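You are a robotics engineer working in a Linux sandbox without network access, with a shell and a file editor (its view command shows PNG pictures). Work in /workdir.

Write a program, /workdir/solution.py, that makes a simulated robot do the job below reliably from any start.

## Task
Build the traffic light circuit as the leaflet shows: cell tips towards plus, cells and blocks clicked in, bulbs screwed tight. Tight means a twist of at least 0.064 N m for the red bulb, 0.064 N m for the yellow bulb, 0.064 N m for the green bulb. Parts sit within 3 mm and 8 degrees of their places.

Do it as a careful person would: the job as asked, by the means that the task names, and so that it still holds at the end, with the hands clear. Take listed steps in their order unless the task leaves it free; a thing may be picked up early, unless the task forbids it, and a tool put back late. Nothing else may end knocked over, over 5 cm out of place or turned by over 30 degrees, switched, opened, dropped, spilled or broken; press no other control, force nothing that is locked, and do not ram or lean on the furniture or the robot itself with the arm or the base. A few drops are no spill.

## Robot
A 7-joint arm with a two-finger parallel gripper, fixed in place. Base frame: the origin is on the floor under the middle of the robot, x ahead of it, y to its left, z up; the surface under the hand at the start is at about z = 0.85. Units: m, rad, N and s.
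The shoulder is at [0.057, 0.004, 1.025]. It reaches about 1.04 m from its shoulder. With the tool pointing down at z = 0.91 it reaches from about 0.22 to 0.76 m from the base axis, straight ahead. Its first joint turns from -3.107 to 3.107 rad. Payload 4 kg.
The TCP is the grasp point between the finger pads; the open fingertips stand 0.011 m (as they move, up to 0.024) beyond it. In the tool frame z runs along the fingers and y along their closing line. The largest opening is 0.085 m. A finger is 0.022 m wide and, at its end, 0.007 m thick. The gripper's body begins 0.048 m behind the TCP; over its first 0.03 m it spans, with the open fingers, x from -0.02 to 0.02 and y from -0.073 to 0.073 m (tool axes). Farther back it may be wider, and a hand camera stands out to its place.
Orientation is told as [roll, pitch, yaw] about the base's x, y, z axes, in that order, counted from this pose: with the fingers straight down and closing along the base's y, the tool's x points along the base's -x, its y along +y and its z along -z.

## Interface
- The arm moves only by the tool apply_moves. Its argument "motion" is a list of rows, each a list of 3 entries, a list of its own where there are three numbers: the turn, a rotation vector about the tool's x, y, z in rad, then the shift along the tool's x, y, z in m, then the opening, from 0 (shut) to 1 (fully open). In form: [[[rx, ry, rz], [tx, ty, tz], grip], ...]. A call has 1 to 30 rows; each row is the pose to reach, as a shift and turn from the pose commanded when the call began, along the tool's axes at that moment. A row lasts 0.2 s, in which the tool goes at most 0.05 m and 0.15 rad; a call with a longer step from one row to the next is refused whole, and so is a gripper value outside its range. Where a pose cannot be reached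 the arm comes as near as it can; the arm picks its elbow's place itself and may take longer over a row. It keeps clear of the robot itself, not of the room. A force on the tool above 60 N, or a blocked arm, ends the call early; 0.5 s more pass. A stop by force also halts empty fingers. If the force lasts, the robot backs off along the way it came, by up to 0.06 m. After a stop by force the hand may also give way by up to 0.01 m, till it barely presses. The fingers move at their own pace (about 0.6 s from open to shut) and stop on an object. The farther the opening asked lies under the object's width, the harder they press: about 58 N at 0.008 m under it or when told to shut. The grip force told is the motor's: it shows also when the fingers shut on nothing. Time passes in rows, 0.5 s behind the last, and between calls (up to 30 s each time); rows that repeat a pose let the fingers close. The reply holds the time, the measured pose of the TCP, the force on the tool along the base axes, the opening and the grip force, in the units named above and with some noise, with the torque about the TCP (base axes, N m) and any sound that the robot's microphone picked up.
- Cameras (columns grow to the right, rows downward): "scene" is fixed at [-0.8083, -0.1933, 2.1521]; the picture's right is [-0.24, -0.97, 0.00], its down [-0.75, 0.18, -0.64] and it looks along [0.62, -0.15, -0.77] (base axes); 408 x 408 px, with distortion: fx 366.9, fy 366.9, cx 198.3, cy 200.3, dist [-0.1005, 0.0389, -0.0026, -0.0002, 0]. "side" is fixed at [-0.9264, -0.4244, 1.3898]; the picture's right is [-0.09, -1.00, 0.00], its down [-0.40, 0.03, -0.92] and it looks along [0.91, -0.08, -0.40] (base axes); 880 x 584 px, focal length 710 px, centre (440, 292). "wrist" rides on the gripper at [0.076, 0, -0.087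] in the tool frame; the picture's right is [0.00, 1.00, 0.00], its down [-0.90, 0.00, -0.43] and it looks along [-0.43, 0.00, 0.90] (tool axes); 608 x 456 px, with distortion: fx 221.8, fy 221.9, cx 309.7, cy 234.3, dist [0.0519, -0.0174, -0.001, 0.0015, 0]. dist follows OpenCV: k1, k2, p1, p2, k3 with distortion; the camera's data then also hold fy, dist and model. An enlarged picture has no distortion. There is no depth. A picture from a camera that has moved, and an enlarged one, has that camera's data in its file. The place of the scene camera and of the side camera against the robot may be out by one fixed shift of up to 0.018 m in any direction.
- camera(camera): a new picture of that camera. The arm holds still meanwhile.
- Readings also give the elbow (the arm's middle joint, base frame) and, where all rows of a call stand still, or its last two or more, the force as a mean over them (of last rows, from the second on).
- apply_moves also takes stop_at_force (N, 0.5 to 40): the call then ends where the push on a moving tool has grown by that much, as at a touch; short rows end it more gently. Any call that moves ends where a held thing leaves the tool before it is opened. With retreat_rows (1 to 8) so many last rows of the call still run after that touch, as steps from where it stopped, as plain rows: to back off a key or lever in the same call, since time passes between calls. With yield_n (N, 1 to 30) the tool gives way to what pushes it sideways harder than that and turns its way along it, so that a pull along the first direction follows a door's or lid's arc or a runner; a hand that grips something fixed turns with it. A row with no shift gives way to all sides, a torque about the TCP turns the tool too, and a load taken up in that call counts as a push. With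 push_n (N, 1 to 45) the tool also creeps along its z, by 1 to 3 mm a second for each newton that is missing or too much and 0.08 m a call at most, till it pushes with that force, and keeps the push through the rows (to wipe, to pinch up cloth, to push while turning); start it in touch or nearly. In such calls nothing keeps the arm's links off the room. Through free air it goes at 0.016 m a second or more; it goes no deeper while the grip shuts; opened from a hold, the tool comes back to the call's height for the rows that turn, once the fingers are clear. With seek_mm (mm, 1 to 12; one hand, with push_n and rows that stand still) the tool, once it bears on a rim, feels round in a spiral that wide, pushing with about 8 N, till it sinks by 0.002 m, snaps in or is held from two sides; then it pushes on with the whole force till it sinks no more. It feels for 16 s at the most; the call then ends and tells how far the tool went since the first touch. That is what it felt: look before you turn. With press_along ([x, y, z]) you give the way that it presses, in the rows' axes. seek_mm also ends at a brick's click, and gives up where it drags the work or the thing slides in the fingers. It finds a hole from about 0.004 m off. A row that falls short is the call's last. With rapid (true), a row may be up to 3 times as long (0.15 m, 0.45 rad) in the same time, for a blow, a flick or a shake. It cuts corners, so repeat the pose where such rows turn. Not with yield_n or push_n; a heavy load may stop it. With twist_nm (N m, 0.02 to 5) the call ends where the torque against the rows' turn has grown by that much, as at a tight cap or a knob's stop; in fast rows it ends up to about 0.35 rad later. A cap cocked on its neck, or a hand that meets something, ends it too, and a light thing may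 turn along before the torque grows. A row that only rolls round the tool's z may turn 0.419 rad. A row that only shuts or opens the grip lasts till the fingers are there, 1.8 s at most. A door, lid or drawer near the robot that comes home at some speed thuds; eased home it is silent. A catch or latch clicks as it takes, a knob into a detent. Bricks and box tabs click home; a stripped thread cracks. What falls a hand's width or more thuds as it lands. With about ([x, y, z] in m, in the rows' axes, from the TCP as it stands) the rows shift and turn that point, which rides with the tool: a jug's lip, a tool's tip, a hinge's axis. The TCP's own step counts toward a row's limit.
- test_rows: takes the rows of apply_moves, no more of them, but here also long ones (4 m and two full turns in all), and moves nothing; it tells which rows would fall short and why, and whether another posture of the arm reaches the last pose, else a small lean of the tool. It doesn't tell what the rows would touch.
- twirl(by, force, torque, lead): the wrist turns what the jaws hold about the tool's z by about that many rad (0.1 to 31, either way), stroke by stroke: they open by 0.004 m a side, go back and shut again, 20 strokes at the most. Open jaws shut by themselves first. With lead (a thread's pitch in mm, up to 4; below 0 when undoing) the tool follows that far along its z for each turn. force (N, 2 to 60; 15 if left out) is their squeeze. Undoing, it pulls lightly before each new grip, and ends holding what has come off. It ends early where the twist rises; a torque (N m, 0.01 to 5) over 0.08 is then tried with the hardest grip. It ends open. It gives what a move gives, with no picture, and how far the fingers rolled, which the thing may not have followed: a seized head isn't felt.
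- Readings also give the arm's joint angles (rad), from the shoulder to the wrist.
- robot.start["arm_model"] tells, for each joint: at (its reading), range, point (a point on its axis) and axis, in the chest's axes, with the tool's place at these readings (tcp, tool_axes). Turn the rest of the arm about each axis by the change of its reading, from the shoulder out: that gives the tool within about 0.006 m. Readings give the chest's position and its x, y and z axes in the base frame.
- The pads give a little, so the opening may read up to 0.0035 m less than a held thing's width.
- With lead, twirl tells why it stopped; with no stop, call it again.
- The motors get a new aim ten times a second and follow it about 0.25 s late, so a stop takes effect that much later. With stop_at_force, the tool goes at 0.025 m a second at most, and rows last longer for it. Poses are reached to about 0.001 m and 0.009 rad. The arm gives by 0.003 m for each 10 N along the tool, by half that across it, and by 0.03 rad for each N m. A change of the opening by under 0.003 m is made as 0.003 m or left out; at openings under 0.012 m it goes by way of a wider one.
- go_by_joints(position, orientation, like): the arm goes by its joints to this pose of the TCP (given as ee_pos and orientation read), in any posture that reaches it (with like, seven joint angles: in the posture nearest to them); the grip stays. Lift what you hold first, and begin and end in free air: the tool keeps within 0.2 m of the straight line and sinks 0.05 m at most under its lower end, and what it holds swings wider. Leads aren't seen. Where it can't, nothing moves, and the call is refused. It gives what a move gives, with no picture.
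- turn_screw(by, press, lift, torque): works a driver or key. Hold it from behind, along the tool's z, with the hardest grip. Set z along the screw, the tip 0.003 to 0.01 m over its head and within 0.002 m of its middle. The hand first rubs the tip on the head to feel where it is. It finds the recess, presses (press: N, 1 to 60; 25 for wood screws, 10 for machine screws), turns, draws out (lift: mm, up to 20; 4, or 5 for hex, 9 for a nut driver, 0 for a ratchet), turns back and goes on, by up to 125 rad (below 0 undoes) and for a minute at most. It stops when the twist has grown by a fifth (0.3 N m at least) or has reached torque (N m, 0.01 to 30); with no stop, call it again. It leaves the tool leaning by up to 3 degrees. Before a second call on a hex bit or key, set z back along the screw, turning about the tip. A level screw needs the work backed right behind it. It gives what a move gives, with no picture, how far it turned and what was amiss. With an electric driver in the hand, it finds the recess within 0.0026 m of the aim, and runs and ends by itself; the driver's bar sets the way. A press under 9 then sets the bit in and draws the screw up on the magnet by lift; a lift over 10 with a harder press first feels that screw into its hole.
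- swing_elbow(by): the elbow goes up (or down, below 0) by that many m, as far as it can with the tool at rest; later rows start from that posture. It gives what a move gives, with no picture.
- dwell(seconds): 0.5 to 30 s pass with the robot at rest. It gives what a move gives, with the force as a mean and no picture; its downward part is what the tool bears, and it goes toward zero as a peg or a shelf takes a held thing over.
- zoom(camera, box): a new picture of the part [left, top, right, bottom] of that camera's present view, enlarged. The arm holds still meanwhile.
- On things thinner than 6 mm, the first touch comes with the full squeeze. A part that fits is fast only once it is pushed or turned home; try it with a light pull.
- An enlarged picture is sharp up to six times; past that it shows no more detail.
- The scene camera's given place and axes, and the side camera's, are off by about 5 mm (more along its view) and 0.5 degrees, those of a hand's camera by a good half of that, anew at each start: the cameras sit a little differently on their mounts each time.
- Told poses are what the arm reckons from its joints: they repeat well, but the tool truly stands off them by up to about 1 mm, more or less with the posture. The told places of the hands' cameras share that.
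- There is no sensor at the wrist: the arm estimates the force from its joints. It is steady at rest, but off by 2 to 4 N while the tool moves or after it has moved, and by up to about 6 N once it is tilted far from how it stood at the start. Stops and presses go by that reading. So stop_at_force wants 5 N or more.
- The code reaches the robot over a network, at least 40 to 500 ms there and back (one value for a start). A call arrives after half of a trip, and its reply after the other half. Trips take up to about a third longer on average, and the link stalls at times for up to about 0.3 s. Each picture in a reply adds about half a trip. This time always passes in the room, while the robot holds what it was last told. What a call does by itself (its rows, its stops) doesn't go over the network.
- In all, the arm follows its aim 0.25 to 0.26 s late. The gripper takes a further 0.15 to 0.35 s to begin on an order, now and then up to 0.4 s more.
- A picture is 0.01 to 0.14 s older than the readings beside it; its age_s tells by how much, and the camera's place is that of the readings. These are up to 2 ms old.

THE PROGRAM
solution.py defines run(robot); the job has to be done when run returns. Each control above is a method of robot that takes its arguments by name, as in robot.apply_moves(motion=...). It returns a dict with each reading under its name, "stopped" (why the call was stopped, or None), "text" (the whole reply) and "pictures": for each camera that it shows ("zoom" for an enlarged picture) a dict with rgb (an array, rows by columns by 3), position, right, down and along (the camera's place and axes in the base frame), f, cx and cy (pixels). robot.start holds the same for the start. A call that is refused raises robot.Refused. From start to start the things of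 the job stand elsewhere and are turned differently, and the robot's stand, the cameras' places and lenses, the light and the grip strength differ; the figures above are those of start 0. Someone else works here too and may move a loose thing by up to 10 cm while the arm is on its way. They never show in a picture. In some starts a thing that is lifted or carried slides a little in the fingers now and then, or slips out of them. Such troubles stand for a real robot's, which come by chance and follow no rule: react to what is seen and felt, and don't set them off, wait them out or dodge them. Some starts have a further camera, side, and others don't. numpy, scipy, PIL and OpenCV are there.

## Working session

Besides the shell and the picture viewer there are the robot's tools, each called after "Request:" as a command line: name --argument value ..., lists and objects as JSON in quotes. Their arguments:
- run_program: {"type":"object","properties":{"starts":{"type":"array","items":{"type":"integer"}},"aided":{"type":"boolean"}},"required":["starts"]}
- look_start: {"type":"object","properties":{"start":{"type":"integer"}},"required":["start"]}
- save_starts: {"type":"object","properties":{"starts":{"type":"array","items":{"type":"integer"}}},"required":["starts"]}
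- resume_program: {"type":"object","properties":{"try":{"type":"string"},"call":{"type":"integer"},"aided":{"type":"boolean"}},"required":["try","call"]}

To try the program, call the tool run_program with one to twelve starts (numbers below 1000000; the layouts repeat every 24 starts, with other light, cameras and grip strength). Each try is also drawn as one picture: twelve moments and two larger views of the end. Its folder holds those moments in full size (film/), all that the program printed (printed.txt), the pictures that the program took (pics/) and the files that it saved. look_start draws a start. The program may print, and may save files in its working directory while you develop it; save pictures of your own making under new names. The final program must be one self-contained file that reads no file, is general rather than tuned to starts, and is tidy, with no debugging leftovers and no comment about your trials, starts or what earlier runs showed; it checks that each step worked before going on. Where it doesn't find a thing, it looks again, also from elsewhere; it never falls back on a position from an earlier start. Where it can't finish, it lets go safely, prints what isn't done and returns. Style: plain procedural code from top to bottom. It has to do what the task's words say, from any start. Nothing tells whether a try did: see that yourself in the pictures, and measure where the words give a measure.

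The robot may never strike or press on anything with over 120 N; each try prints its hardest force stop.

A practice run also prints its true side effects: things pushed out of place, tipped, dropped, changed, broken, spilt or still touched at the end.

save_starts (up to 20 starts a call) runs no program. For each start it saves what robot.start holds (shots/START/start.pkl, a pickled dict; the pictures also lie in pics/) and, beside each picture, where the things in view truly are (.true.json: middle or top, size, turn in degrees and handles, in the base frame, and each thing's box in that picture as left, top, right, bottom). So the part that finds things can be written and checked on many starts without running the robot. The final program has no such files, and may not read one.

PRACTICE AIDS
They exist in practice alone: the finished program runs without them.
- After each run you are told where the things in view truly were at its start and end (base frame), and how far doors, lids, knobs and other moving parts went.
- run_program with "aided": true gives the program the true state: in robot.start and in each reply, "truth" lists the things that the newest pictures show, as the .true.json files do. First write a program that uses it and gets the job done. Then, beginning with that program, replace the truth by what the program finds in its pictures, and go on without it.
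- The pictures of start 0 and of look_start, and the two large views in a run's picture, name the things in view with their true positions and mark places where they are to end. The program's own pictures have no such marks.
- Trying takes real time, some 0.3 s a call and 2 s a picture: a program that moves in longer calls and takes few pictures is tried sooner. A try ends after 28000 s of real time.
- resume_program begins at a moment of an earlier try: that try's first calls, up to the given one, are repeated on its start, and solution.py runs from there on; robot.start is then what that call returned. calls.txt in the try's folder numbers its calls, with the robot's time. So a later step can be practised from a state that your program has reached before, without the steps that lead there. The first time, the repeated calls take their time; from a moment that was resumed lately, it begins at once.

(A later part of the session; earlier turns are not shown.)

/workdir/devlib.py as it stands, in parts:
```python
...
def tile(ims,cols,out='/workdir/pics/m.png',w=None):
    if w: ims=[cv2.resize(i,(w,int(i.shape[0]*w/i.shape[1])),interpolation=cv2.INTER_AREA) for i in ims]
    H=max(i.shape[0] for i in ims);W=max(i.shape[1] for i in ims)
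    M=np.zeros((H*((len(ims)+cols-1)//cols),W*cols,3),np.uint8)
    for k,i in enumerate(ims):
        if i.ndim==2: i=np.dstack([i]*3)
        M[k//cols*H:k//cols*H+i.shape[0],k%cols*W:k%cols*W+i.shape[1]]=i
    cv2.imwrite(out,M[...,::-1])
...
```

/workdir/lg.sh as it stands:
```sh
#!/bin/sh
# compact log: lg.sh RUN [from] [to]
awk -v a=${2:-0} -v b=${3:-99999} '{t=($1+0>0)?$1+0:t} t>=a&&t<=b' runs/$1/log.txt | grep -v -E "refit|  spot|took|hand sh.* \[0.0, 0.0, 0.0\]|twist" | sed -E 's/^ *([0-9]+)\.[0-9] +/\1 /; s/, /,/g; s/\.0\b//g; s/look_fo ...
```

View /workdir/pics/m.png

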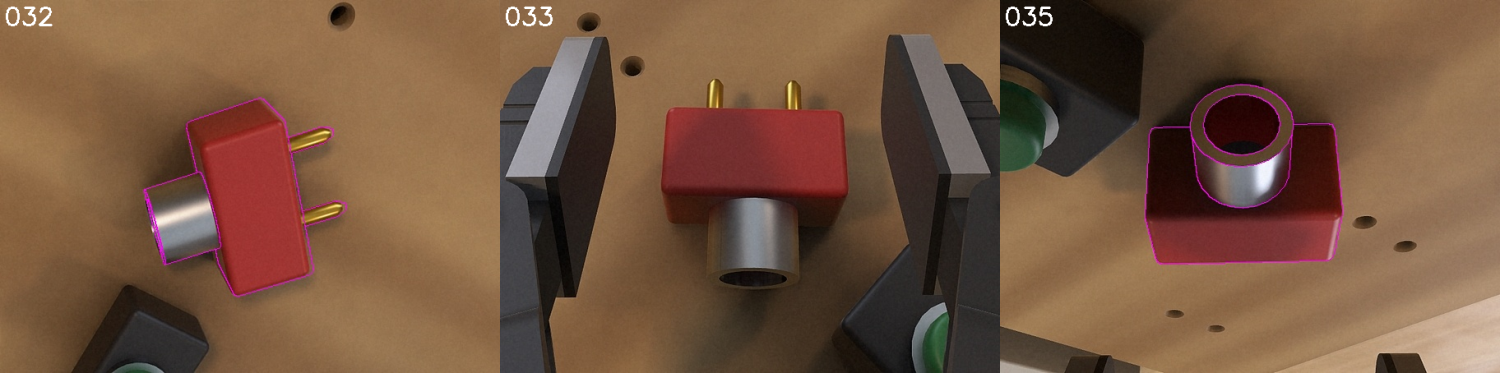

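```bash
cd /workdir && cat t_sv.py; grep survey runs/023_start8/log.txt; python3 t_sv.py black runs/023_start8/sv1; python3 t_sv.py black runs/023_start8/sv2; grep -E "look_for.*button" runs/023_start8/log.txt
```

```text
import sys,glob,pickle,numpy as np,main as m,devlib
def svjob(d):
    job,vs=devlib.run_job(sorted(glob.glob(d+'/*.pkl')))
    job.arm=m.read_arm(pickle.load(open('shots/%d/start.pkl'%(int(d.split('start')[1].split('/')[0])%24),'rb'))); job.parts=m.parts_in_order()
    return job,[v for v in vs if v.dist is None],[v for v in vs if v.dist is not None]
if __name__=='__main__':
  for d in sys.argv[2:]:
    job,sharp,wide=svjob(d)
    for c in sys.argv[1].split(','):
        for p in m.patches(job,sharp,c)[:7]:
            r=m.identify(job,sharp,[k for k in m.KINDS if m.body_colour(k)==c],p)
            n=sum(m.cropped(job,v,p,.05) is not None for v in sharp)
            print(c,np.round(p[:2],3),n,r.share and '%s %s tilt%.0f sh%.2f v%.0f'%(r.kind.name,np.round(r.pose[0],3),np.degrees(np.arccos(r.pose[1][2,2])),r.share,r.value))
 101.0 survey [[171.2, -649.7], [581.2, -239.3]] missing ['green button block']
 740.5 survey [[172.1, -650.9], [581.2, -239.4]] missing ['green button block']
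1003.1 survey [[172.2, -651.1], [581.2, -239.2]] missing []
black [ 0.727 -0.132] 4 yellow button block [ 0.728 -0.132  0.861] tilt89 sh0.76 v617
black [ 0.496 -0.129] 6 red button block [ 0.498 -0.131  0.863] tilt108 sh0.64 v690
black [ 0.562 -0.468] 2 yellow button block [ 0.56  -0.47   0.862] tilt166 sh0.46 v221
black [ 0.532 -0.195] 3 green button block [ 0.542 -0.201  0.877] tilt1 sh0.78 v868
black [ 0.55  -0.213] 5 green button block [ 0.542 -0.2    0.877] tilt1 sh0.83 v876
black [ 0.346 -0.576] 4 green button block [ 0.356 -0.582  0.849] tilt76 sh0.16 v-222
black [ 0.502 -0.534] 3 yellow button block [ 0.507 -0.535  0.852] tilt96 sh0.07 v-253
black [ 0.727 -0.132] 2 yellow button block [ 0.729 -0.132  0.861] tilt88 sh0.86 v726
black [ 0.496 -0.129] 5 red button block [ 0.498 -0.131  0.863] tilt107 sh0.61 v716
black [ 0.559 -0.471] 3 yellow button block [ 0.56  -0.47   0.862] tilt156 sh0.48 v206
black [ 0.535 -0.195] 4 green button block [ 0.542 -0.201  0.876] tilt0 sh0.70 v836
black [ 0.502 -0.537] 2 yellow button block [ 0.502 -0.535  0.856] tilt74 sh0.13 v-246
black [ 0.847 -0.243] 2 yellow button block [ 0.859 -0.252  0.852] tilt151 sh0.12 v-184
black [ 0.874 -0.27 ] 0 0.0
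1696.1 look_for red button block True  sh0.78 v939 tilt104 r0.46 [0.3, 1.0, -0.2] err[1, 1, -1] tt107 d111
1734.8 look_for red button block True  sh0.70 v782 tilt90 r0.60 [0.5, 0.1, 0.0] err[2, 1, 0] tt90 d115
1801.4 look_for red button block True  sh0.80 v796 tilt1 r0.66 [0.3, 1.8, -0.1] err[1, 1, 1] tt0 d119
1852.1 look_for yellow button block True  sh0.73 v800 tilt90 r0.68 [0.5, -0.2, 1.2] err[2, 2, 0] tt90 d124
1890.3 look_for yellow button block True  sh0.67 v781 tilt90 r0.60 [1.4, -0.5, 0.1] err[2, 1, 1] tt90 d128
1938.8 look_for yellow button block True  sh0.82 v835 tilt1 r0.66 [0.4, 1.6, -0.1] err[1, 1, 1] tt0 d132
1987.0 look_for green button block True  sh0.77 v876 tilt0 r0.52 [2.1, 3.4, 0.9] err[1, 1, 1] tt0 d137
```

Request:
run_program --starts '[7,16,24,25,26,28]' --aided true

```text
start 7: the program ran to its end; ended at 1940 s after 1274 calls; force stops 1, the hardest at 60 N; side effects: none; picture: runs/025_start7/film.png
truly, at the start (base frame, m): circuit board middle [0.279, -0.306, 0.871], turned 47.0 degrees; round cell middle [-0.054, -0.517, 0.881], turned -145.0 degrees; round cell middle [0.172, -0.583, 0.881], turned -3.0 degrees; fuse block middle [0.001, -0.537, 0.875], turned -134.0 degrees; red bulb holder middle [0.67, -0.055, 0.866], turned 45.0 degrees; yellow bulb holder middle [0.388, -0.03, 0.865], turned 132.0 degrees; green bulb holder middle [0.605, -0.081, 0.879], turned -135.0 degrees; red bulb middle [0.02, -0.398, 0.864], turned 81.0 degrees; yellow bulb middle [0.195, -0.503, 0.877], turned -134.0 degrees; green bulb middle [0.083, -0.617, 0.877], turned -134.0 degrees; red button block middle [0.351, -0.155, 0.862], turned -134.0 degrees; yellow button block middle [0.562, 0.106, 0.862], turned 81.0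 degrees; green button block middle [0.636, -0.266, 0.862], turned -53.0 degrees; bulb board middle [0.096, -0.518, 0.862], turned -134.0 degrees; clock box middle [0.276, -0.686, 0.89], turned -143.0 degrees
truly, at the end (base frame, m): circuit board middle [0.281, -0.305, 0.871], turned 46.0 degrees; round cell middle [0.213, -0.278, 0.887], turned 44.0 degrees; round cell middle [0.253, -0.237, 0.887], turned 46.0 degrees; fuse block middle [0.349, -0.238, 0.878], turned 45.0 degrees; red bulb holder middle [0.224, -0.367, 0.882], turned -134.0 degrees; yellow bulb holder middle [0.266, -0.324, 0.882], turned -134.0 degrees; green bulb holder middle [0.307, -0.281, 0.882], turned 46.0 degrees; red bulb middle [0.224, -0.367, 0.915], turned -125.0 degrees; yellow bulb middle [0.266, -0.324, 0.915], turned -132.0 degrees; green bulb middle [0.308, -0.281, 0.915], turned -26.0 degrees; red button block middle [0.264, -0.406, 0.88], turned 46.0 degrees; yellow button block middle [0.306, -0.363, 0.88], turned 45.0 degrees; green button block middle [0.347, -0.32, 0.88], turned 46.0 degrees; board marker middle [0.463, -0.364, 0.859], turned 49.0 degrees; plug block board middle [0.512, -0.099, 0.859], turned -136.0 degrees; big barcoded slide box middle [0.396, -0.552, 0.877], turned -131.0 degrees
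round cell: it does not go onto its place on the circuit board
round cell: it has slid far in the fingers
round cell: there is no room to put it down as it sits in the hand
round cell: it does not go onto its place on the circuit board
round cell: it does not go onto its place on the circuit board
round cell: it has slid far in the fingers
round cell: it does not go onto its place on the circuit board
round cell: it has slid far in the fingers
round cell: it does not go onto its place on the circuit board
round cell: it has slid far in the fingers
round cell: the circuit board is not where it was
The circuit is built.

start 16: the program did not end by itself; ended at 129 s after 82 calls; force stops 0; side effects: none; picture: runs/025_start16/film.png
truly, at the start (base frame, m): circuit board middle [0.445, -0.375, 0.871], turned -135.0 degrees; round cell middle [0.305, -0.787, 0.863], turned -153.0 degrees; round cell middle [0.197, -0.48, 0.881], turned 55.0 degrees; fuse block middle [0.145, -0.598, 0.875], turned -135.0 degrees; red bulb holder middle [0.807, -0.2, 0.865], turned -45.0 degrees; yellow bulb holder middle [0.577, -0.306, 0.866], turned -135.0 degrees; green bulb holder middle [0.746, -0.152, 0.879], turned -135.0 degrees; red bulb middle [0.283, -0.622, 0.877], turned -135.0 degrees; yellow bulb middle [0.306, -0.44, 0.864], turned 163.0 degrees; green bulb middle [0.384, -0.617, 0.864], turned 29.0 degrees; red button block middle [0.555, -0.188, 0.876], turned -135.0 degrees; yellow button block middle [0.668, -0.074, 0.876], turned -135.0 degrees; green button block middle [0.514, -0.119, 0.865], turned 120.0 degrees; bulb board middle [0.24, -0.58, 0.862], turned -135.0 degrees; big barcoded slide box middle [0.537, -0.622, 0.877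], turned -131.0 degrees; board marker middle [0.604, -0.435, 0.859], turned 49.0 degrees
truly, at the end (base frame, m): circuit board middle [0.445, -0.375, 0.871], turned -135.0 degrees; round cell middle [0.305, -0.787, 0.863], turned -153.0 degrees; round cell middle [0.197, -0.48, 0.881], turned 55.0 degrees; fuse block middle [0.145, -0.598, 0.875], turned -135.0 degrees; red bulb holder middle [0.807, -0.2, 0.865], turned -45.0 degrees; yellow bulb holder middle [0.577, -0.306, 0.866], turned -135.0 degrees; green bulb holder middle [0.746, -0.152, 0.879], turned -135.0 degrees; red bulb middle [0.283, -0.622, 0.877], turned -135.0 degrees; yellow bulb middle [0.306, -0.44, 0.864], turned 163.0 degrees; green bulb middle [0.384, -0.617, 0.864], turned 29.0 degrees; red button block middle [0.555, -0.188, 0.876], turned -135.0 degrees; yellow button block middle [0.668, -0.074, 0.876], turned -135.0 degrees; green button block middle [0.514, -0.119, 0.865], turned 120.0 degrees; bulb board middle [0.24, -0.58, 0.862], turned -135.0 degrees; board marker middle [0.604, -0.435, 0.859], turned 49.0 degrees; big barcoded slide box middle [0.537, -0.622, 0.877], turned -131.0 degrees

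start 24: the program ran to its end; ended at 1289 s after 654 calls; force stops 0; side effects: none; picture: runs/025_start24/film.png
truly, at the start (base frame, m): circuit board middle [0.306, -0.324, 0.871], turned -139.0 degrees; round cell middle [0.084, -0.362, 0.881], turned 77.0 degrees; round cell middle [0.019, -0.475, 0.881], turned 138.0 degrees; fuse block middle [-0.005, -0.517, 0.875], turned -138.0 degrees; red bulb holder middle [0.548, -0.138, 0.879], turned -135.0 degrees; yellow bulb holder middle [0.725, -0.072, 0.871], turned 161.0 degrees; green bulb holder middle [0.605, -0.081, 0.879], turned -135.0 degrees; red bulb middle [0.132, -0.548, 0.877], turned -138.0 degrees; yellow bulb middle [0.191, -0.494, 0.877], turned -138.0 degrees; green bulb middle [0.073, -0.602, 0.877], turned -138.0 degrees; red button block middle [0.414, -0.117, 0.876], turned -135.0 degrees; yellow button block middle [0.451, -0.243, 0.865], turned -135.0 degrees; green button block middle [0.588, 0.062, 0.862], turned -158.0 degrees; bulb board middle [0.091, -0.503, 0.862], turned -138.0 degrees
truly, at the end (base frame, m): circuit board middle [0.306, -0.324, 0.871], turned -139.0 degrees; round cell middle [0.372, -0.357, 0.887], turned -139.0 degrees; round cell middle [0.328, -0.395, 0.887], turned -140.0 degrees; fuse block middle [0.233, -0.385, 0.878], turned 41.0 degrees; red bulb holder middle [0.369, -0.267, 0.882], turned -139.0 degrees; yellow bulb holder middle [0.324, -0.306, 0.882], turned -139.0 degrees; green bulb holder middle [0.278, -0.346, 0.882], turned -139.0 degrees; red bulb middle [0.369, -0.267, 0.915], turned -84.0 degrees; yellow bulb middle [0.323, -0.306, 0.915], turned -86.0 degrees; green bulb middle [0.278, -0.346, 0.915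], turned -118.0 degrees; red button block middle [0.333, -0.225, 0.88], turned -139.0 degrees; yellow button block middle [0.287, -0.264, 0.88], turned 40.0 degrees; green button block middle [0.242, -0.303, 0.88], turned 40.0 degrees; bulb board middle [0.091, -0.504, 0.862], turned -138.0 degrees
The circuit is built.

start 25: the program did not end by itself; ended at 345 s after 218 calls; force stops 0; side effects: lights holder red is still touched; picture: runs/025_start25/film.png
truly, at the start (base frame, m): circuit board middle [0.375, -0.375, 0.871], turned -135.0 degrees; round cell middle [0.143, -0.6, 0.881], turned -51.0 degrees; round cell middle [0.249, -0.451, 0.863], turned -43.0 degrees; fuse block middle [0.064, -0.597, 0.875], turned -133.0 degrees; red bulb holder middle [0.61, -0.216, 0.879], turned -147.0 degrees; yellow bulb holder middle [0.543, -0.259, 0.879], turned -147.0 degrees; green bulb holder middle [0.705, -0.038, 0.862], turned 113.0 degrees; red bulb middle [0.202, -0.617, 0.877], turned -133.0 degrees; yellow bulb middle [0.254, -0.71, 0.864], turned 154.0 degrees; green bulb middle [0.147, -0.676, 0.877], turned -133.0 degrees; red button block middle [0.483, -0.167, 0.876], turned -147.0 degrees; yellow button block middle [0.617, -0.08, 0.876], turned -147.0 degrees; green button block middle [0.541, -0.013, 0.862], turned -40.0 degrees; plug block board middle [0.58, -0.17, 0.859], turned -147.0 degrees
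truly, at the end (base frame, m): circuit board middle [0.375, -0.375, 0.871], turned -135.0 degrees; round cell middle [0.443, -0.403, 0.887], turned -135.0 degrees; round cell middle [0.402, -0.444, 0.888], turned -135.0 degrees; fuse block middle [0.306, -0.441, 0.878], turned -135.0 degrees; red bulb holder middle [0.433, -0.314, 0.927], turned -135.0 degrees; yellow bulb holder middle [0.543, -0.259, 0.879], turned -147.0 degrees; green bulb holder middle [0.705, -0.038, 0.862], turned 113.0 degrees; red bulb middle [0.202, -0.617, 0.878], turned -133.0 degrees; yellow bulb middle [0.254, -0.71, 0.864], turned 154.0 degrees; green bulb middle [0.147, -0.675, 0.877], turned -133.0 degrees; red button block middle [0.483, -0.167, 0.876], turned -147.0 degrees; yellow button block middle [0.617, -0.08, 0.876], turned -147.0 degrees; green button block middle [0.541, -0.013, 0.862], turned -40.0 degrees; board marker middle [0.534, -0.435, 0.859], turned 49.0 degrees; plug block board middle [0.58, -0.17, 0.859], turned -147.0 degrees; big barcoded slide box middle [0.467, -0.622, 0.877], turned -131.0 degrees

start 26: the program ran to its end; ended at 1043 s after 599 calls; force stops 0; side effects: none; picture: runs/025_start26/film.png
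truly, at the start (base frame, m): circuit board middle [0.315, -0.329, 0.871], turned -136.0 degrees; round cell middle [0.047, -0.506, 0.881], turned -178.0 degrees; round cell middle [0.137, -0.556, 0.881], turned 146.0 degrees; fuse block middle [0.041, -0.58, 0.875], turned -132.0 degrees; red bulb holder middle [0.619, -0.168, 0.879], turned -130.0 degrees; yellow bulb holder middle [0.568, -0.229, 0.879], turned -130.0 degrees; green bulb holder middle [0.67, -0.106, 0.879], turned -130.0 degrees; red bulb middle [0.18, -0.597, 0.877], turned -132.0 degrees; yellow bulb middle [0.233, -0.537, 0.877], turned -132.0 degrees; green bulb middle [0.127, -0.657, 0.877], turned -132.0 degrees; red button block middle [0.418, -0.214, 0.862], turned -150.0 degrees; yellow button block middle [0.51, 0.022, 0.862], turned 100.0 degrees; green button block middle [0.535, -0.097, 0.876], turned -130.0 degrees; bulb board middle [0.135, -0.557, 0.862], turned -132.0 degrees; board marker middle [0.498, -0.4, 0.859], turned 49.0 degrees; big barcoded slide box middle [0.431, -0.587, 0.877], turned -131.0 degrees
truly, at the end (base frame, m): circuit board middle [0.315, -0.329, 0.871], turned -136.0 degrees; round cell middle [0.383, -0.358, 0.887], turned -136.0 degrees; round cell middle [0.341, -0.398, 0.887], turned -137.0 degrees; fuse block middle [0.245, -0.393, 0.878], turned 44.0 degrees; red bulb holder middle [0.375, -0.269, 0.882], turned -136.0 degrees; yellow bulb holder middle [0.332, -0.311, 0.882], turned -136.0 degrees; green bulb holder middle [0.288, -0.352, 0.882], turned -136.0 degrees; red bulb middle [0.375, -0.269, 0.915], turned -6.0 degrees; yellow bulb middle [0.332, -0.311, 0.915], turned 34.0 degrees; green bulb middle [0.288, -0.352, 0.915],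 turned 22.0 degrees; red button block middle [0.336, -0.228, 0.88], turned -136.0 degrees; yellow button block middle [0.293, -0.27, 0.88], turned -136.0 degrees; green button block middle [0.249, -0.311, 0.88], turned -137.0 degrees; bulb board middle [0.135, -0.558, 0.862], turned -132.0 degrees; board marker middle [0.498, -0.4, 0.859], turned 49.0 degrees; big barcoded slide box middle [0.431, -0.587, 0.877], turned -131.0 degrees
The circuit is built.

start 28: the program did not end by itself; ended at 132 s after 86 calls; force stops 0; side effects: none; picture: runs/025_start28/film.png
truly, at the start (base frame, m): circuit board middle [0.319, -0.246, 0.871], turned -129.0 degrees; round cell middle [0.33, -0.526, 0.863], turned -134.0 degrees; round cell middle [0.086, -0.35, 0.881], turned 4.0 degrees; fuse block middle [0.142, -0.65, 0.862], turned -26.0 degrees; red bulb holder middle [0.737, -0.066, 0.862], turned 112.0 degrees; yellow bulb holder middle [0.527, -0.159, 0.879], turned -135.0 degrees; green bulb holder middle [0.64, -0.046, 0.879], turned -135.0 degrees; red bulb middle [0.161, -0.51, 0.877], turned -134.0 degrees; yellow bulb middle [0.217, -0.453, 0.877], turned -134.0 degrees; green bulb middle [0.105, -0.568, 0.877], turned -134.0 degrees; red button block middle [0.449, -0.081, 0.876], turned -135.0 degrees; yellow button block middle [0.562, 0.032, 0.876], turned -135.0 degrees; green button block middle [0.538, 0.123, 0.862], turned -1.0 degrees; board marker middle [0.498, -0.329, 0.859], turned 49.0 degrees; plug block board middle [0.544, -0.064, 0.859], turned -135.0 degrees; big barcoded slide box middle [0.431, -0.516, 0.877], turned -131.0 degrees
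truly, at the end (base frame, m): circuit board middle [0.319, -0.246, 0.871], turned -129.0 degrees; round cell middle [0.33, -0.526, 0.863], turned -134.0 degrees; round cell middle [0.086, -0.35, 0.881], turned 4.0 degrees; fuse block middle [0.142, -0.65, 0.862], turned -26.0 degrees; red bulb holder middle [0.737, -0.066, 0.862], turned 112.0 degrees; yellow bulb holder middle [0.527, -0.159, 0.879], turned -135.0 degrees; green bulb holder middle [0.64, -0.046, 0.879], turned -135.0 degrees; red bulb middle [0.161, -0.51, 0.877], turned -134.0 degrees; yellow bulb middle [0.217, -0.453, 0.877], turned -134.0 degrees; green bulb middle [0.105, -0.568, 0.877], turned -134.0 degrees; red button block middle [0.449, -0.081, 0.876], turned -135.0 degrees; yellow button block middle [0.562, 0.032, 0.876], turned -135.0 degrees; green button block middle [0.538, 0.123, 0.862], turned -1.0 degrees; bulb board middle [0.118, -0.468, 0.862], turned -134.0 degrees
```

```bash
cd /workdir; for s in 16 25 28; do echo == $s; cat runs/025_start$s/printed.txt | tail -5; tail -3 runs/025_start$s/log.txt | cut -c1-160; tail -2 runs/025_start$s/calls.txt; done; free -m; cat /sys/fs/cgroup/memory.max /sys/fs/cgroup/memory.peak /sys/fs/cgroup/memory.events 2>/dev/null; df -h /workdir | tail -1; for s in 7 24 26; do tail -1 runs/025_start$s/log.txt; done
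```

```text
== 16
   7.6   UNWIND from [-0.97, 0.29, 0.28, 1.37, -0.08, 1.49, -1.89] to [-1.15, -0.26, 0.02, 1.61, 0.0, 1.36, 0.01]
  44.4 calibrate 0.95 [446.9, -374.9, 871.0] [-2.9, 1.2, -1.3] [-0.24 -0.25  0.42]
  92.0 survey [[241.7, -579.8], [651.6, -169.6]] missing []
81 127.5 s apply_moves
82 128.7 s apply_moves
== 25
 338.2   hand sh0.75 [0.3, -0.1, 0.6] [-0.1, -0.4, 0.0] err[1, 0, 0] tt0 d022
 340.5   took gap 24.0 47N  q3 -0.10
 340.5   spot fit +0/0
217 343.9 s apply_moves
218 345.1 s apply_moves
== 28
   9.1   UNWIND from [-0.25, 0.22, 0.35, 1.31, -0.08, 1.62, -2.56] to [-0.45, -0.26, 0.04, 1.61, 0.02, 1.36, -0.01]
  43.0 calibrate 0.93 [319.6, -245.6, 871.0] [-0.8, -0.0, -7.3] [-0.1   0.01 -0.31]
  91.5 survey [[119.1, -467.8], [545.1, -62.9]] missing []
85 128.9 s zoom
86 131.7 s apply_moves
               total        used        free      shared  buff/cache   available
Mem:            3984         331        3395          13         490        3653
Swap:              0           0           0
/dev/vda        252G  6.1G   76G   8% /
1940.2 cpu 200 wall 2326
1289.3 cpu 120 wall 1550
1043.2 cpu 112 wall 1322
```

```bash
cd /workdir && dmesg 2>/dev/null | grep -i -E "oom|killed" | tail -6 | cut -c1-220; cat devlib.py | sed -n 1,200p | grep -n "def " ; cat t_room2.py
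```

```text
3:def save(tag,v,**kw):
5:def load(f):
7:def tile(ims,cols,out='/workdir/pics/m.png',w=None):
16:def kind_for(name):
20:def overlay(job,v,kind,pose,marks=False):
29:def paint(c): return np.clip(sum(c[k][...,None]*np.array(p) for k,p in PAL.items()),0,255).astype(np.uint8)
30:def true_centre(kind,pose):
33:def dev_full(s):
40:    def get(tag):
49:def show_heights(job,H,top=0.2,half=(0.75,0.42),step=0.0016):
56:def run_job(files):
64:def views_of(prefix): return run_job(sorted(glob.glob(prefix+'_*_?.pkl')))
import sys,glob,pickle,os,numpy as np,cv2,main as m,devlib
from main import *
def setup(run,sv,d):
    job,vs=devlib.run_job(sorted(glob.glob(f'runs/{run}/{sv}/*.pkl')))
    job.arm=read_arm(pickle.load(open('shots/%d/start.pkl'%(int(run.split('start')[1])%24),'rb')))
    job.board.boxes=[((*-BOARD_HALF,-.02),(*BOARD_HALF,0)),*np.array(CRADLE)*MM]
    for t in job.trays: t.boxes=t.boxes+[(n-.003,n+(.003,.003,.006)) for n in t.plan.nubs]
    job.parts=parts_in_order(); job.far_views=vs[0::2]; job.troubles=0
    _,(v,*_)=devlib.views_of(f'runs/{run}/{d}'); kind=devlib.kind_for(v.kind) if v.kind!='blue fuse block' else FUSE
    k=max(i for i,p in enumerate(job.parts) if p.kind is kind); part=job.parts[k]
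    for p in job.parts[:k]: p.fast=True
    f=f'/tmp/room_{run}_{sv}_{d}.pk'
    if os.path.exists(f):
        job.clutter,P=pickle.load(open(f,'rb'))
        for p,q in zip(job.parts,P): p.pose=q
    else:
        find_parts(job,vs[1::2]); part.pose=v.fit; job.surveyed=known_shapes(job); job.clutter=map_clutter(job,job.far_views); pickle.dump((job.clutter,[p.pose for p in job.parts]),open(f,'wb'))
    chart_room(job,part); return job,part
def desc(tool):
    t=np.degrees(np.arccos(min(1,-tool[1][2,2]))); return '%+.0f/%.0f'%(t*(1 if tool[1][2,0]>=0 else -1),np.degrees(np.arcsin(abs(tool[1][2,1]))))
if __name__=='__main__':
  for a in sys.argv[2:]:
    job,part=setup(sys.argv[1],*a.split(':')); p=choose_grip(job,part)
    print(a,p and ('%.1f w%.0f %s m%d'%(p.price,p.width*1000,desc(p.tool),margins_kept(job,stack([p.tool]),hand_points(p.width+SPARE_GAP),.0014)[0]),(chain(invert(p.tool),part.pose)[0]*1000).round(),'spare %.2f'%posture(job.arm,p.tool)[1]))
```

```bash
cd /workdir && ./lg.sh 025_start7 0 1000 | head -120
```

```text
6 UNWIND from [-1.61,0.15,0.04,1.51,-0,1.48,-1.49] to [-1.56,-0.27,0.05,1.62,0.02,1.35,-0.02]
64 calibrate 0.47 [290.3,-315.5,871] [1.2,2.3,-0.6] [-0.24 -0.19 0.29]
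110 survey [[97,-517.9],[509.5,-98.9]] missing []
157 LF round cell True sh0.81 v996 tilt90 r0.53 [0.1,-0.2,0.3] err[1,0,-1] tt0 d001
157 grip 1.5 w26 +0/0 m4 > fit
167 reached sh0.93 [0.1,-0.4,-0.4] d002
168 hand sh0.91 [0.9,-0.6,0.3] [-0,0.2,0.1] err[2,0,-1] tt0 d003
181 touch left 12.8 [-1,-1,3] 
186 pressed False sank 0.4 max 29 now 2
197 pressed False sank 15.1 max 51 now 2
199 seated round cell False c0.30 dz6.3 err[12,-8,-9] tt41 d005
209 inspect round cell NOT IN [0,0,0] 0deg sh0.10 c0.33 d006
216 LF round cell True sh0.81 v1251 tilt89 r0.32 [-11,8.4,9.2] err[0,0,0] tt41 d007
216 grip 4.3 w26 +30/30 m3 > fit
226 reached sh0.92 [-0.8,0.8,0.3] d008
227 hand sh0.80 [0.4,-1.2,0.7] [0,0.7,0] err[2,0,0] tt39 d009
233 touch left 12.7 [-0,1,2] 
237 pressed False sank 0.1 max 24 now 1
247 pressed False sank 18.4 max 42 now 1
round cell: it does not go onto its place on the circuit board
251 hand sh0.56 [0.2,0.4,-10.8] [0,16.6,0] err[1,-1,-8] tt67 d011
round cell: it has slid far in the fingers
259 touch left -7.3 [-1,1,3] 
round cell: there is no room to put it down as it sits in the hand
272 LF round cell True sh0.73 v1083 tilt85 r0.32 [-3,2.4,-2.4] err[1,0,0] tt78 d012
272 grip 4.5 w26 +30/30 m3 > fit
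283 reached sh0.90 [-0.8,-0.1,-0.5] d013
285 hand sh0.83 [0.2,-0.7,0.6] [0,0.8,-0.1] err[1,1,-1] tt78 d014
291 touch left 13.2 [-1,-1,1] 
295 pressed False sank 0.3 max 28 now 1
306 pressed False sank 19.7 max 39 now 2
round cell: it does not go onto its place on the circuit board
316 touch left -8.1 [0,-1,3] 
328 LF round cell True sh0.88 v1316 tilt86 r0.32 [0.5,-1.3,7.7] err[1,0,-1] tt100 d016
328 grip 4.5 w26 +30/30 m3 > fit
338 reached sh0.89 [-0.3,-0.3,0.3] d017
339 hand sh0.81 [-0.1,-0.5,-0.1] [0,-0,0.1] err[1,0,-1] tt100 d018
346 touch left 13.5 [0,-1,2] 
350 pressed False sank 0.6 max 27 now 2
361 pressed False sank 20 max 40 now 2
round cell: it does not go onto its place on the circuit board
364 hand sh0.34 [0.1,0.2,-6.8] [0,-15.6,-0] err[1,0,-13] tt135 d020
round cell: it has slid far in the fingers
370 touch left 5.6 [0,-1,1] 
375 pressed False sank 4.8 max 27 now 2
382 pressed False sank 0.1 max 53 now 1
385 seated round cell False c0.47 dz7.8 err[11,-7,-9] tt175 d022
395 inspect round cell NOT IN [0,0,0] 0deg sh0.08 c0.45 d023
402 LF round cell True sh0.83 v1252 tilt92 r0.32 [-10.1,7.3,9.5] err[0,0,1] tt175 d024
402 grip 3.7 w26 +17/0 m4 > lay
410 reached sh0.84 [-0.4,-0.6,-0.4] d025
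411 hand sh0.64 [0.7,-0.5,0.9] [0,-0.1,-0.1] err[1,-1,0] tt175 d026
425 touch left 0.9 [-1,0,2] 
438 LF round cell True sh0.88 v1078 tilt89 r0.52 [0.5,-1.4,-1.2] err[1,1,0] tt174 d028
438 grip 1.2 w26 +1/0 m5 > fit
445 reached sh0.98 [0.3,-0.4,0] d029
446 hand sh0.88 [0.8,-0.7,0.4] [0,-0.2,0] err[1,0,-1] tt174 d030
459 touch left 13.1 [-0,-1,2] 
464 pressed False sank 1 max 27 now 1
475 pressed False sank 15.1 max 49 now 1
477 seated round cell False c0.40 dz3.3 err[12,-8,-9] tt133 d032
487 inspect round cell NOT IN [0,0,0] 0deg sh0.08 c0.45 d033
494 LF round cell True sh0.85 v1271 tilt87 r0.32 [-10.1,8.4,8.6] err[1,0,0] tt133 d034
494 grip 4.2 w26 +22/10 m4 > lay
502 reached sh0.89 [-1.6,-0.7,-0.4] d035
503 hand sh0.78 [0.6,0.1,0.8] [-0,-0.1,0] err[1,0,-1] tt133 d036
519 touch left -0.8 [-0,-1,1] 
532 LF round cell True sh0.87 v1034 tilt89 r0.52 [2.5,-2.5,0.4] err[2,0,0] tt113 d038
532 grip 1.2 w26 +1/0 m5 > fit
540 reached sh0.91 [-0.5,-0.6,-0.6] d039
541 hand sh0.83 [1.1,-0.3,1.1] [0,-0.3,0] err[1,0,0] tt113 d040
554 touch left 13.3 [-0,0,2] 
558 pressed False sank 0.7 max 28 now 2
569 pressed False sank 15.6 max 46 now 1
572 seated round cell False c0.36 dz5.1 err[13,-9,-9] tt64 d042
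582 inspect round cell NOT IN [0,0,0] 0deg sh0.09 c0.40 d043
590 LF round cell True sh0.83 v1235 tilt90 r0.32 [-10.5,8.5,9] err[1,0,0] tt64 d044
590 grip 3.8 w26 +31/30 m4 > fit
600 reached sh0.94 [-0.7,0.3,-0.4] d045
602 hand sh0.82 [0.6,-0.7,0.7] [-0,0.5,0] err[1,0,0] tt65 d046
608 touch left 13.1 [-1,-0,0] 
612 pressed False sank 0 max 29 now 1
623 pressed False sank 18.2 max 42 now 1
round cell: it does not go onto its place on the circuit board
626 hand sh0.35 [0.1,-0.2,-10.6] [-0,-0.1,0] err[0,-1,-8] tt46 d048
round cell: it has slid far in the fingers
635 touch left -8.1 [0,0,2] 
648 LF round cell True sh0.91 v1320 tilt89 r0.32 [-2.5,3.4,-1.2] err[1,0,0] tt79 d049
648 grip 7.3 w26 +30/30 m3 > fit
659 reached sh0.93 [-0.8,0.3,0.9] d050
660 hand sh0.83 [0,-1.3,0.2] [0,0,0.1] err[2,0,0] tt79 d051
666 touch left 13.6 [0,-0,3] 
671 pressed False sank 0.5 max 29 now 3
681 pressed False sank 19.3 max 41 now 3
round cell: it does not go onto its place on the circuit board
685 hand sh0.45 [0,0.2,-10.1] [0,24.2,0] err[1,0,-9] tt46 d053
round cell: it has slid far in the fingers
693 touch left -10.3 [0,0,3] NOTHING FELT 
708 LF round cell True sh0.89 v1022 tilt89 r0.59 [0.2,-0.7,-0.4] err[2,0,-1] tt1 d054
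708 grip 1.2 w26 +1/0 m5 > fit
717 reached sh0.93 [0.1,0.5,-0.5] d055
718 hand sh0.84 [-0.1,-0.9,-0.1] [0,-0.3,0.1] err[2,0,0] tt0 d056
round cell: the circuit board is not where it was
795 survey [[97.1,-517.8],[509.5,-98.8]] missing ['round cell']
833 touch left 6.7 [1,-1,1] 
838 pressed True sank 6.8 max 12 now 0
840 seated round cell True fast c0.88 dz-0.1 err[0,0,0] tt1 d059
851 LF blue fuse True sh0.90 v786 tilt1 r0.54 [-0.5,-0.2,-0.7] err[1,0,0] tt0 d060
851 grip 0 w24 +0/0 m5 > fit
862 reached sh0.85 [-1.7,-0.2,-0.9] d061
863 hand sh0.87 [1.3,-1.4,1.4] [-0,0.2,0] err[0,0,-1] tt0 d062
877 touch left 1.2 [-0,-1,2] 
882 pressed True sank 1.3 max 25 now 2
884 seated blue fuse True fast c0.96 dz-0.5 err[1,1,0] tt0 d064
895 LF red holder True sh0.75 v822 tilt103 r0.61 [0.2,0.8,1.9] err[0,1,0] tt106 d065
895 grip 4.9 w40 -6/1 m4 > lay
904 reached sh0.63 [-0.4,0.3,-0.6] d066
906 hand sh0.57 [0.2,-0.9,1] [-0,-0.2,0] err[2,1,-1] tt106 d067
921 touch left 0.2 [0,0,3] 
933 LF red holder True sh0.71 v741 tilt90 r0.51 [1.9,1.5,-0.6] err[1,0,0] tt90 d069
```

```bash
cd /workdir && ./lg.sh 025_start7 1000 3000 | grep -v -E "reached|hand sh" | head -100; grep -B3 -A3 STOPPED runs/025_start7/log.txt | cut -c1-200
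```

```text
1005 pressed True sank 5.8 max 32 now -1
1007 seated red holder True fast c0.96 dz-0.4 err[1,0,0] tt0 d077
1017 LF yellow holder True sh0.85 v1123 tilt103 r0.33 [0.6,0.3,-0] err[0,1,0] tt104 d078
1017 grip 4.4 w40 -51/3 m4 > stand
1052 touch left 0.4 [0,-1,-0] 
1065 LF yellow holder True sh0.97 v827 tilt0 r0.51 [0.4,-0.7,-0.2] err[1,0,0] tt0 d082
1065 grip 0 w24 -0/0 m5 > fit
1085 touch left 10.2 [0,-0,2] 
1089 pressed False sank 5.6 max 23 now 4
1095 pressed True sank 5 max 33 now 4
1098 seated yellow holder True fast c0.97 dz-0.4 err[1,0,0] tt0 d086
1108 LF green holder True sh0.81 v621 tilt0 r0.55 [1.5,0.7,-0] err[1,1,0] tt0 d087
1108 grip 0 w24 +0/0 m5 > fit
1137 touch left 9.7 [0,0,2] 
1142 pressed False sank 6.1 max 24 now 5
1147 pressed True sank 4.4 max 26 now 5
1150 seated green holder True fast c0.95 dz-0.2 err[1,0,0] tt0 d091
1160 LF red bulb True sh0.61 v436 tilt92 r0.40 [-0.3,-1.1,-0.4] err[1,0,1] tt96 d092
1160 grip 7.7 w45 +2/2 m3 > lay
1176 touch left 0.7 [-0,0,3] 
1187 LF red bulb True sh0.86 v580 tilt95 r0.53 [1.2,0.9,-1.1] err[1,1,0] tt96 d096
1187 grip 2.7 w27 -35/0 m5 > stand
1218 touch left 2 [0,-1,2] 
1231 LF red bulb True sh0.56 v265 tilt12 r0.56 [-0.1,0.6,-0.3] err[2,0,-1] tt0 d100
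1231 grip 0 w27 -0/0 m5 > fit
1251 touch left 1.3 [-0,-0,2] 
1254 seated red bulb True c0.96 dz5.4 err[1,0,-4] tt0 d104
1330 seated red bulb True fast c0.94 dz1.1 err[1,0,0] tt0 d105
1343 LF yellow bulb True sh0.72 v475 tilt6 r0.52 [-0,0.1,2.4] err[1,0,-1] tt0 d106
1343 grip 0 w27 -0/0 m5 > fit
1360 touch left 1.1 [2,-1,2] 
1362 seated yellow bulb True c0.97 dz5.4 err[1,1,-4] tt0 d110
1437 seated yellow bulb True fast c0.93 dz0.7 err[1,0,0] tt0 d111
1449 LF green bulb True sh0.67 v325 tilt11 r0.62 [0.1,0.2,0.2] err[1,0,-1] tt0 d112
1449 grip 0 w27 -0/0 m5 > fit
1469 touch left 6.7 [1,-0,1] 
1471 seated green bulb True c0.94 dz5.2 err[1,1,-4] tt0 d116
1546 seated green bulb True fast c0.85 dz0.9 err[1,0,0] tt0 d117
1559 LF red button True sh0.77 v897 tilt90 r0.33 [0.9,-0.1,-0] err[1,0,0] tt90 d118
1559 grip 4.4 w40 +1/1 m5 > lay
1592 touch left -0.3 [-0,-1,1] 
1604 LF red button True sh0.78 v783 tilt90 r0.51 [0.6,0.1,0.6] err[1,1,0] tt90 d122
1604 grip 2.9 w40 +60/0 m5 > stand
1634 touch left -0.5 [-1,-1,6] 
1645 LF red button True sh0.93 v917 tilt0 r0.51 [0.9,-0.5,0.1] err[1,1,1] tt0 d126
1645 grip 0 w24 -0/0 m5 > fit
1665 touch left 0.5 [-1,0,3] 
1669 pressed True sank 0.9 max 23 now 2
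1672 seated red button True fast c0.92 dz-0.6 err[2,0,0] tt0 d130
1682 LF yellow button True sh0.75 v808 tilt90 r0.51 [0.5,0.7,0.7] err[1,1,0] tt90 d131
1682 grip 3 w40 -37/0 m5 > stand
1716 touch left 0.2 [0,-1,0] 
1727 LF yellow button True sh0.96 v900 tilt0 r0.55 [0.7,-0.6,0] err[0,1,1] tt0 d135
1727 grip 0 w24 +0/0 m5 > fit
1756 touch left 0.5 [-0,-0,3] 
1760 pressed False sank 0.1 max 27 now 4
1766 pressed True sank 1.2 max 38 now 4
1769 seated yellow button True fast c0.91 dz-0.4 err[1,0,0] tt0 d139
1778 LF green button True sh0.83 v854 tilt90 r0.64 [0.8,0.2,1.6] err[1,1,0] tt90 d140
1778 grip 4.4 w40 +0/0 m5 > lay
1801 touch left -0.2 [0,-1,3] 
1814 LF green button True sh0.91 v862 tilt90 r0.51 [1.3,-0.6,-0.2] err[1,1,0] tt90 d144
1814 grip 2.9 w40 +60/0 m5 > stand
1843 touch left 9 [0,0,4] 
1860 SOUGHT left -0.8 [0.2,-0.5,-9.8] 
1871 LF green button True sh0.92 v933 tilt0 r0.51 [1,-0.1,1.2] err[1,1,1] tt0 d148
1871 grip 0 w24 -0/0 m5 > fit
1890 touch left 0.5 [-0,-1,3] 
1894 pressed True sank 1.1 max 24 now 3
1897 seated green button True fast c0.96 dz-0.7 err[2,0,0] tt0 d152
1905 inspect round cell in fast [0.7,0.4,-0.4] 0deg sh0.78 c0.93 
1905 inspect blue fuse in fast [0,0.1,-0.5] 1deg sh0.85 c0.89 
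1905 inspect red bulb in fast [0,0,0] 0deg sh0.67 c0.96 
1905 inspect yellow bulb in fast [0,0,0] 0deg sh0.64 c0.98 
1905 inspect green bulb in fast [0,0,0] 0deg sh0.62 c0.95 
1905 inspect red button in fast [-0.1,-0.2,-0.7] 0deg sh0.94 c0.96 
1905 inspect yellow button in fast [-0,-0.1,-0.4] 0deg sh0.89 c0.96 
1905 inspect green button in fast [0,-0,-0.6] 0deg sh0.87 c0.97 
1914 inspect round cell in [-0.7,-1,8.4] 4deg sh0.90 c0.92 d154
1923 touch left -1.9 [-1,-1,2] 
1927 STOPPED stopped in row 1: the force on the tool passed its limit at 60 N (the readings are from af [-2,-1,4] [213.9
1928 pressed True sank 1.8 max 23 now 1
1929 seated round cell True fast c0.91 dz-0.6 err[2,1,0] tt90 d155
1936 inspect round cell in fast [-1,-0.7,-1] 2deg sh0.76 c0.93 
1936 inspect round cell in fast [0.3,0.7,-1.1] 1deg sh0.66 c0.94 
1936 inspect blue fuse in fast [0.1,-0.1,0.1] 1deg sh0.73 c0.88 
1936 inspect red bulb in fast [0,0,0] 0deg sh0.65 c0.95 
1936 inspect yellow bulb in fast [0,0,0] 0deg sh0.55 c0.98 
1936 inspect green bulb in fast [0,0,0] 0deg sh0.59 c0.94 
1936 inspect red button in fast [-0.3,-0.1,-1.1] 0deg sh0.94 c0.96 
1936 inspect yellow button in fast [0,-0,-0.3] 0deg sh0.88 c0.96 
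1936 inspect green button in fast [-0,-0.1,-0.3] 0deg sh0.81 c0.97 
The circuit is built.
1940 cpu 200 wall 2326
1914.2     refit circu 362/446 [-0.0, -0.4] 0.03
1914.2 inspect round cell in  [-0.7, -1.0, 8.4] 4deg sh0.90 c0.92 d154
1923.3   touch left -1.9 [-1.0, -1.0, 2.0]  
1927.3   STOPPED stopped in row 1: the force on the tool passed its limit at 60 N (the readings are from af [-2.0, -1.0, 4.0] [213.9, -278.5, 923.4]
1928.3   pressed True sank 1.8 max 23 now 1
1929.6     refit circu 79/81 [0.4, -0.2] -0.02
1929.6 seated round cell True fast c0.91 dz-0.6 err[2, 1, 0] tt90 d155
```

```bash
cd /workdir && grep -h -E "refit circu" runs/025_start{7,24,26}/log.txt | awk '{print $4}' | tr '\n' ' '; echo; grep -h calibrate runs/02*/log.txt; ls runs/025_start7/pics | head -20 | tr '\n' ' '; sed -n 1,70p devlib.py
```

```text
64/113 30/52 283/643 66/116 64/116 68/119 58/100 23/46 344/683 63/111 30/50 284/664 61/110 30/52 284/648 68/117 68/118 74/116 33/44 104/128 59/64 180/180 76/77 187/190 105/107 138/152 69/86 160/172 62/77 176/192 69/79 193/227 96/114 208/233 82/95 195/227 87/124 189/227 95/112 96/97 57/61 108/110 77/78 92/94 61/63 636/831 362/446 79/81 571/838 128/128 64/64 92/134 34/45 74/100 45/71 123/123 73/73 125/128 79/81 87/104 48/69 82/96 61/69 87/95 108/119 107/132 76/97 103/134 129/144 179/206 88/114 86/125 129/148 72/93 45/60 78/104 53/75 60/91 25/48 630/777 115/115 57/57 74/116 33/43 76/101 47/72 126/126 70/72 126/128 80/83 89/107 45/64 86/104 58/69 83/98 105/111 105/139 70/91 109/139 125/135 198/220 91/118 99/139 113/142 76/91 39/50 73/100 43/67 61/98 28/42 585/744 
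  46.7 calibrate 0.92 score 0.23 [305.5, -323.5, 871.0] [0.0, -0.4, 0.1] [ 0.02 -0.01 -0.08]
  46.3 calibrate 0.92 score 0.20 [430.3, -50.3, 871.0] [1.4, -0.5, -1.4] [ 0.14  0.15 -0.08]
  42.8 calibrate 0.96 score 0.33 [479.3, -99.7, 871.0] [1.3, -2.8, -3.3] [-0.04  0.02 -0.07]
  42.0 calibrate 0.96 score 0.28 [446.9, -375.0, 871.0] [-2.9, 1.9, -1.1] [-0.1  -0.27  0.64]
  42.3 calibrate 0.96 score 0.33 [479.2, -99.9, 871.0] [1.6, -3.1, -3.3] [-0.1  -0.15  0.53]
  46.0 calibrate 0.94 score 0.28 [379.3, -426.0, 871.0] [0.1, -0.2, -0.3] [-0.6   0.04  0.46]
  44.4 calibrate 0.95 [446.9, -374.9, 871.0] [-2.9, 1.2, -1.3] [-0.24 -0.25  0.42]
  44.5 calibrate 0.92 [306.5, -324.5, 871.0] [-0.0, 1.7, 6.8] [-0.14 -0.06  0.2 ]
  45.6 calibrate 0.92 [374.8, -374.7, 871.0] [-0.8, -1.6, 1.5] [-0.02 -0.14  0.17]
  39.1 calibrate 0.92 [315.4, -329.0, 871.0] [-0.9, -2.4, 1.5] [-0.22 -0.02  0.23]
  43.0 calibrate 0.93 [319.6, -245.6, 871.0] [-0.8, -0.0, -7.3] [-0.1   0.01 -0.31]
  64.2 calibrate 0.47 [290.3, -315.5, 871.0] [1.2, 2.3, -0.6] [-0.24 -0.19  0.29]
000_scene.json 000_scene.png 000_side.json 000_side.png 000_wrist.json 000_wrist.png 005_wrist.json 005_wrist.png 007_wrist.json 007_wrist.png 011_wrist.json 011_wrist.png 015_zoom.json 015_zoom.png 020_wrist.json 020_wrist.png 024_wrist.json 024_wrist.png 027_zoom.json 027_zoom.png import pickle,cv2,os,glob,numpy as np
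from types import SimpleNamespace as Record
def save(tag,v,**kw):
    d={k:x for k,x in vars(v).items() if k in('rgb','told','pose','focal','centre','dist','tool','gap')}; d['rgb']=cv2.imencode('.png',d['rgb'])[1]; d.update(kw); pickle.dump(d,open(tag+'.pkl','wb'))
def load(f):
    d=pickle.load(open(f if f.endswith('.pkl') else f+'.pkl','rb')); d['rgb']=cv2.imdecode(d['rgb'],1); return Record(**d)
def tile(ims,cols,out='/workdir/pics/m.png',w=None):
    if w: ims=[cv2.resize(i,(w,int(i.shape[0]*w/i.shape[1])),interpolation=cv2.INTER_AREA) for i in ims]
    H=max(i.shape[0] for i in ims);W=max(i.shape[1] for i in ims)
    M=np.zeros((H*((len(ims)+cols-1)//cols),W*cols,3),np.uint8)
    for k,i in enumerate(ims):
        if i.ndim==2: i=np.dstack([i]*3)
        M[k//cols*H:k//cols*H+i.shape[0],k%cols*W:k%cols*W+i.shape[1]]=i
    cv2.imwrite(out,M[...,::-1])
STARTS=(0,3,5,7,8,11,13,16,20)
def kind_for(name):
    import main
    name={'fuse block':'blue fuse block'}.get(name,name).replace('bulb holder','holder')
    return [k for k in main.KINDS if k.name==name][0]
def overlay(job,v,kind,pose,marks=False):
    import main
    im=v.rgb.copy(); L=main.drawn(job,v,kind,pose[0][None],pose[1][None],1.0)[0]
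    e=(L!=np.roll(L,1,0))|(L!=np.roll(L,1,1)); im[e]=(255,0,255)
    if marks:
        for m in main.edge_marks(job,v,kind,pose,0.0015)[0]:
            for p in m.pixels: cv2.circle(im,tuple(np.rint(p).astype(int).tolist()),1,(0,255,255),-1)
    return im
PAL=dict(red=(255,0,0),yellow=(255,230,0),green=(0,220,0),teal=(0,200,220),blue=(30,30,255),black=(130,0,160),white=(255,255,255),wood=(110,80,50))
def paint(c): return np.clip(sum(c[k][...,None]*np.array(p) for k,p in PAL.items()),0,255).astype(np.uint8)
def true_centre(kind,pose):
    import main
    P=np.vstack([p.points for p in kind.pieces]); return main.place(pose,(P.min(0)+P.max(0))/2)
def dev_full(s):
    "offline job from the collector data"
    import main as m
    st=pickle.load(open(f'/workdir/shots/{s}/start.pkl','rb'))
    job=Record(arm=m.read_arm(st),held=None)
    bp,job.mount_error=pickle.load(open(f'/workdir/data/{s}/calib.pk','rb'))
    job.board=Record(pose=m.level_pose(*bp[0][:2],m.BOARD_TOP,m.yaw_of(bp)),half=m.BOARD_HALF,boxes=[((*-m.BOARD_HALF,-.02),(*m.BOARD_HALF,0)),*np.array(m.CRADLE)*m.MM],markers=[m.print_marks])
    def get(tag):
        v=load(f'/workdir/data/{s}/{tag}'); v.pose=m.chain(v.told,job.mount_error); return v
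    job.get=get
    job.balance=m.white_balance([get(f'cal{k}') for k in range(4)],job.board)
    job.trays=[Record(pose=p,plan=pl,half=m.TRAY_HALF,markers=[m.rim_marks,m.hole_marks],boxes=[((*-m.TRAY_HALF,-.018),(*m.TRAY_HALF,0))]+[(n-.003,n+(.003,.003,.006)) for n in pl.nubs]) for p,pl in zip(pickle.load(open(f'/workdir/data/{s}/trays.pk','rb')),(m.BULB_TRAY,m.PLUG_TRAY))]
    P=pickle.load(open(f'/workdir/data/{s}/poses.pk','rb'))
    job.found=[Record(kind=kind_for(load(f'/workdir/data/{s}/p{i:02d}_0').truth['name']),pose=P[s,i]) for i in range(12)]
    job.clutter=np.load(f'/workdir/data/{s}/H.npy')
    return job
def show_heights(job,H,top=0.2,half=(0.75,0.42),step=0.0016):
    import main
    y=main.yaw_of(job.trays[0].pose); k=H.shape[0]/920
    P=main.plane_points(main.level_pose(*(job.board.pose[0]+0.1*job.trays[0].pose[1][:,1])[:2],0,y),half,step)
    h=cv2.remap(H,(k*main.map_cells(P)).astype(np.float32),None,cv2.INTER_NEAREST)[::-1]-main.TABLE
    im=cv2.applyColorMap((np.clip(h/top,0,1)*255).astype(np.uint8),cv2.COLORMAP_TURBO)[...,::-1].copy(); im[np.abs(h)<1e-4]=200; im[h<-0.01]=90
    return im
def run_job(files):
    "offline job and views from the pictures that dev_run saved"
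    import main as m
    vs=[load(f) for f in files]; v=vs[0]
    job=Record(balance=v.balance,held=None)
    job.board=Record(pose=v.bases[0],half=m.BOARD_HALF,markers=[m.print_marks],name='board')
    job.trays=[Record(pose=p,plan=pl,half=m.TRAY_HALF,markers=[m.rim_marks,m.hole_marks],name='tray',boxes=[((*-m.TRAY_HALF,-.018),(*m.TRAY_HALF,0))]) for p,pl in zip(v.bases[1:],(m.BULB_TRAY,m.PLUG_TRAY))]
    return job,vs
def views_of(prefix): return run_job(sorted(glob.glob(prefix+'_*_?.pkl')))
```

```bash
cd /workdir && cat runs/025_start7/pics/005_wrist.json; python3 - <<'E'
import cv2,devlib
ims=[cv2.imread('runs/025_start7/pics/%s.png'%n)[...,::-1] for n in ('005_wrist','007_wrist','011_wrist','015_zoom','020_wrist','024_wrist','027_zoom')]
devlib.tile(ims,4,w=450)
E
ls runs/025_start7/pics | grep png | sed -n 10,18p
```

```text
{"position": [0.0368, -0.3605, 1.3302], "right": [-0.9976, 0.0689, 0.0047], "down": [0.069, 0.9975, 0.0142], "along": [-0.0037, 0.0145, -0.9999], "f": 221.8, "cx": 309.7, "cy": 234.3, "fy": 221.9, "dist": [0.0519, -0.0174, -0.001, 0.0015, 0], "model": "radial", "age_s": 0.034}027_zoom.png
030_zoom.png
033_zoom.png
036_zoom.png
040_zoom.png
044_wrist.png
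045_zoom.png
047_wrist.png
048_zoom.png
```

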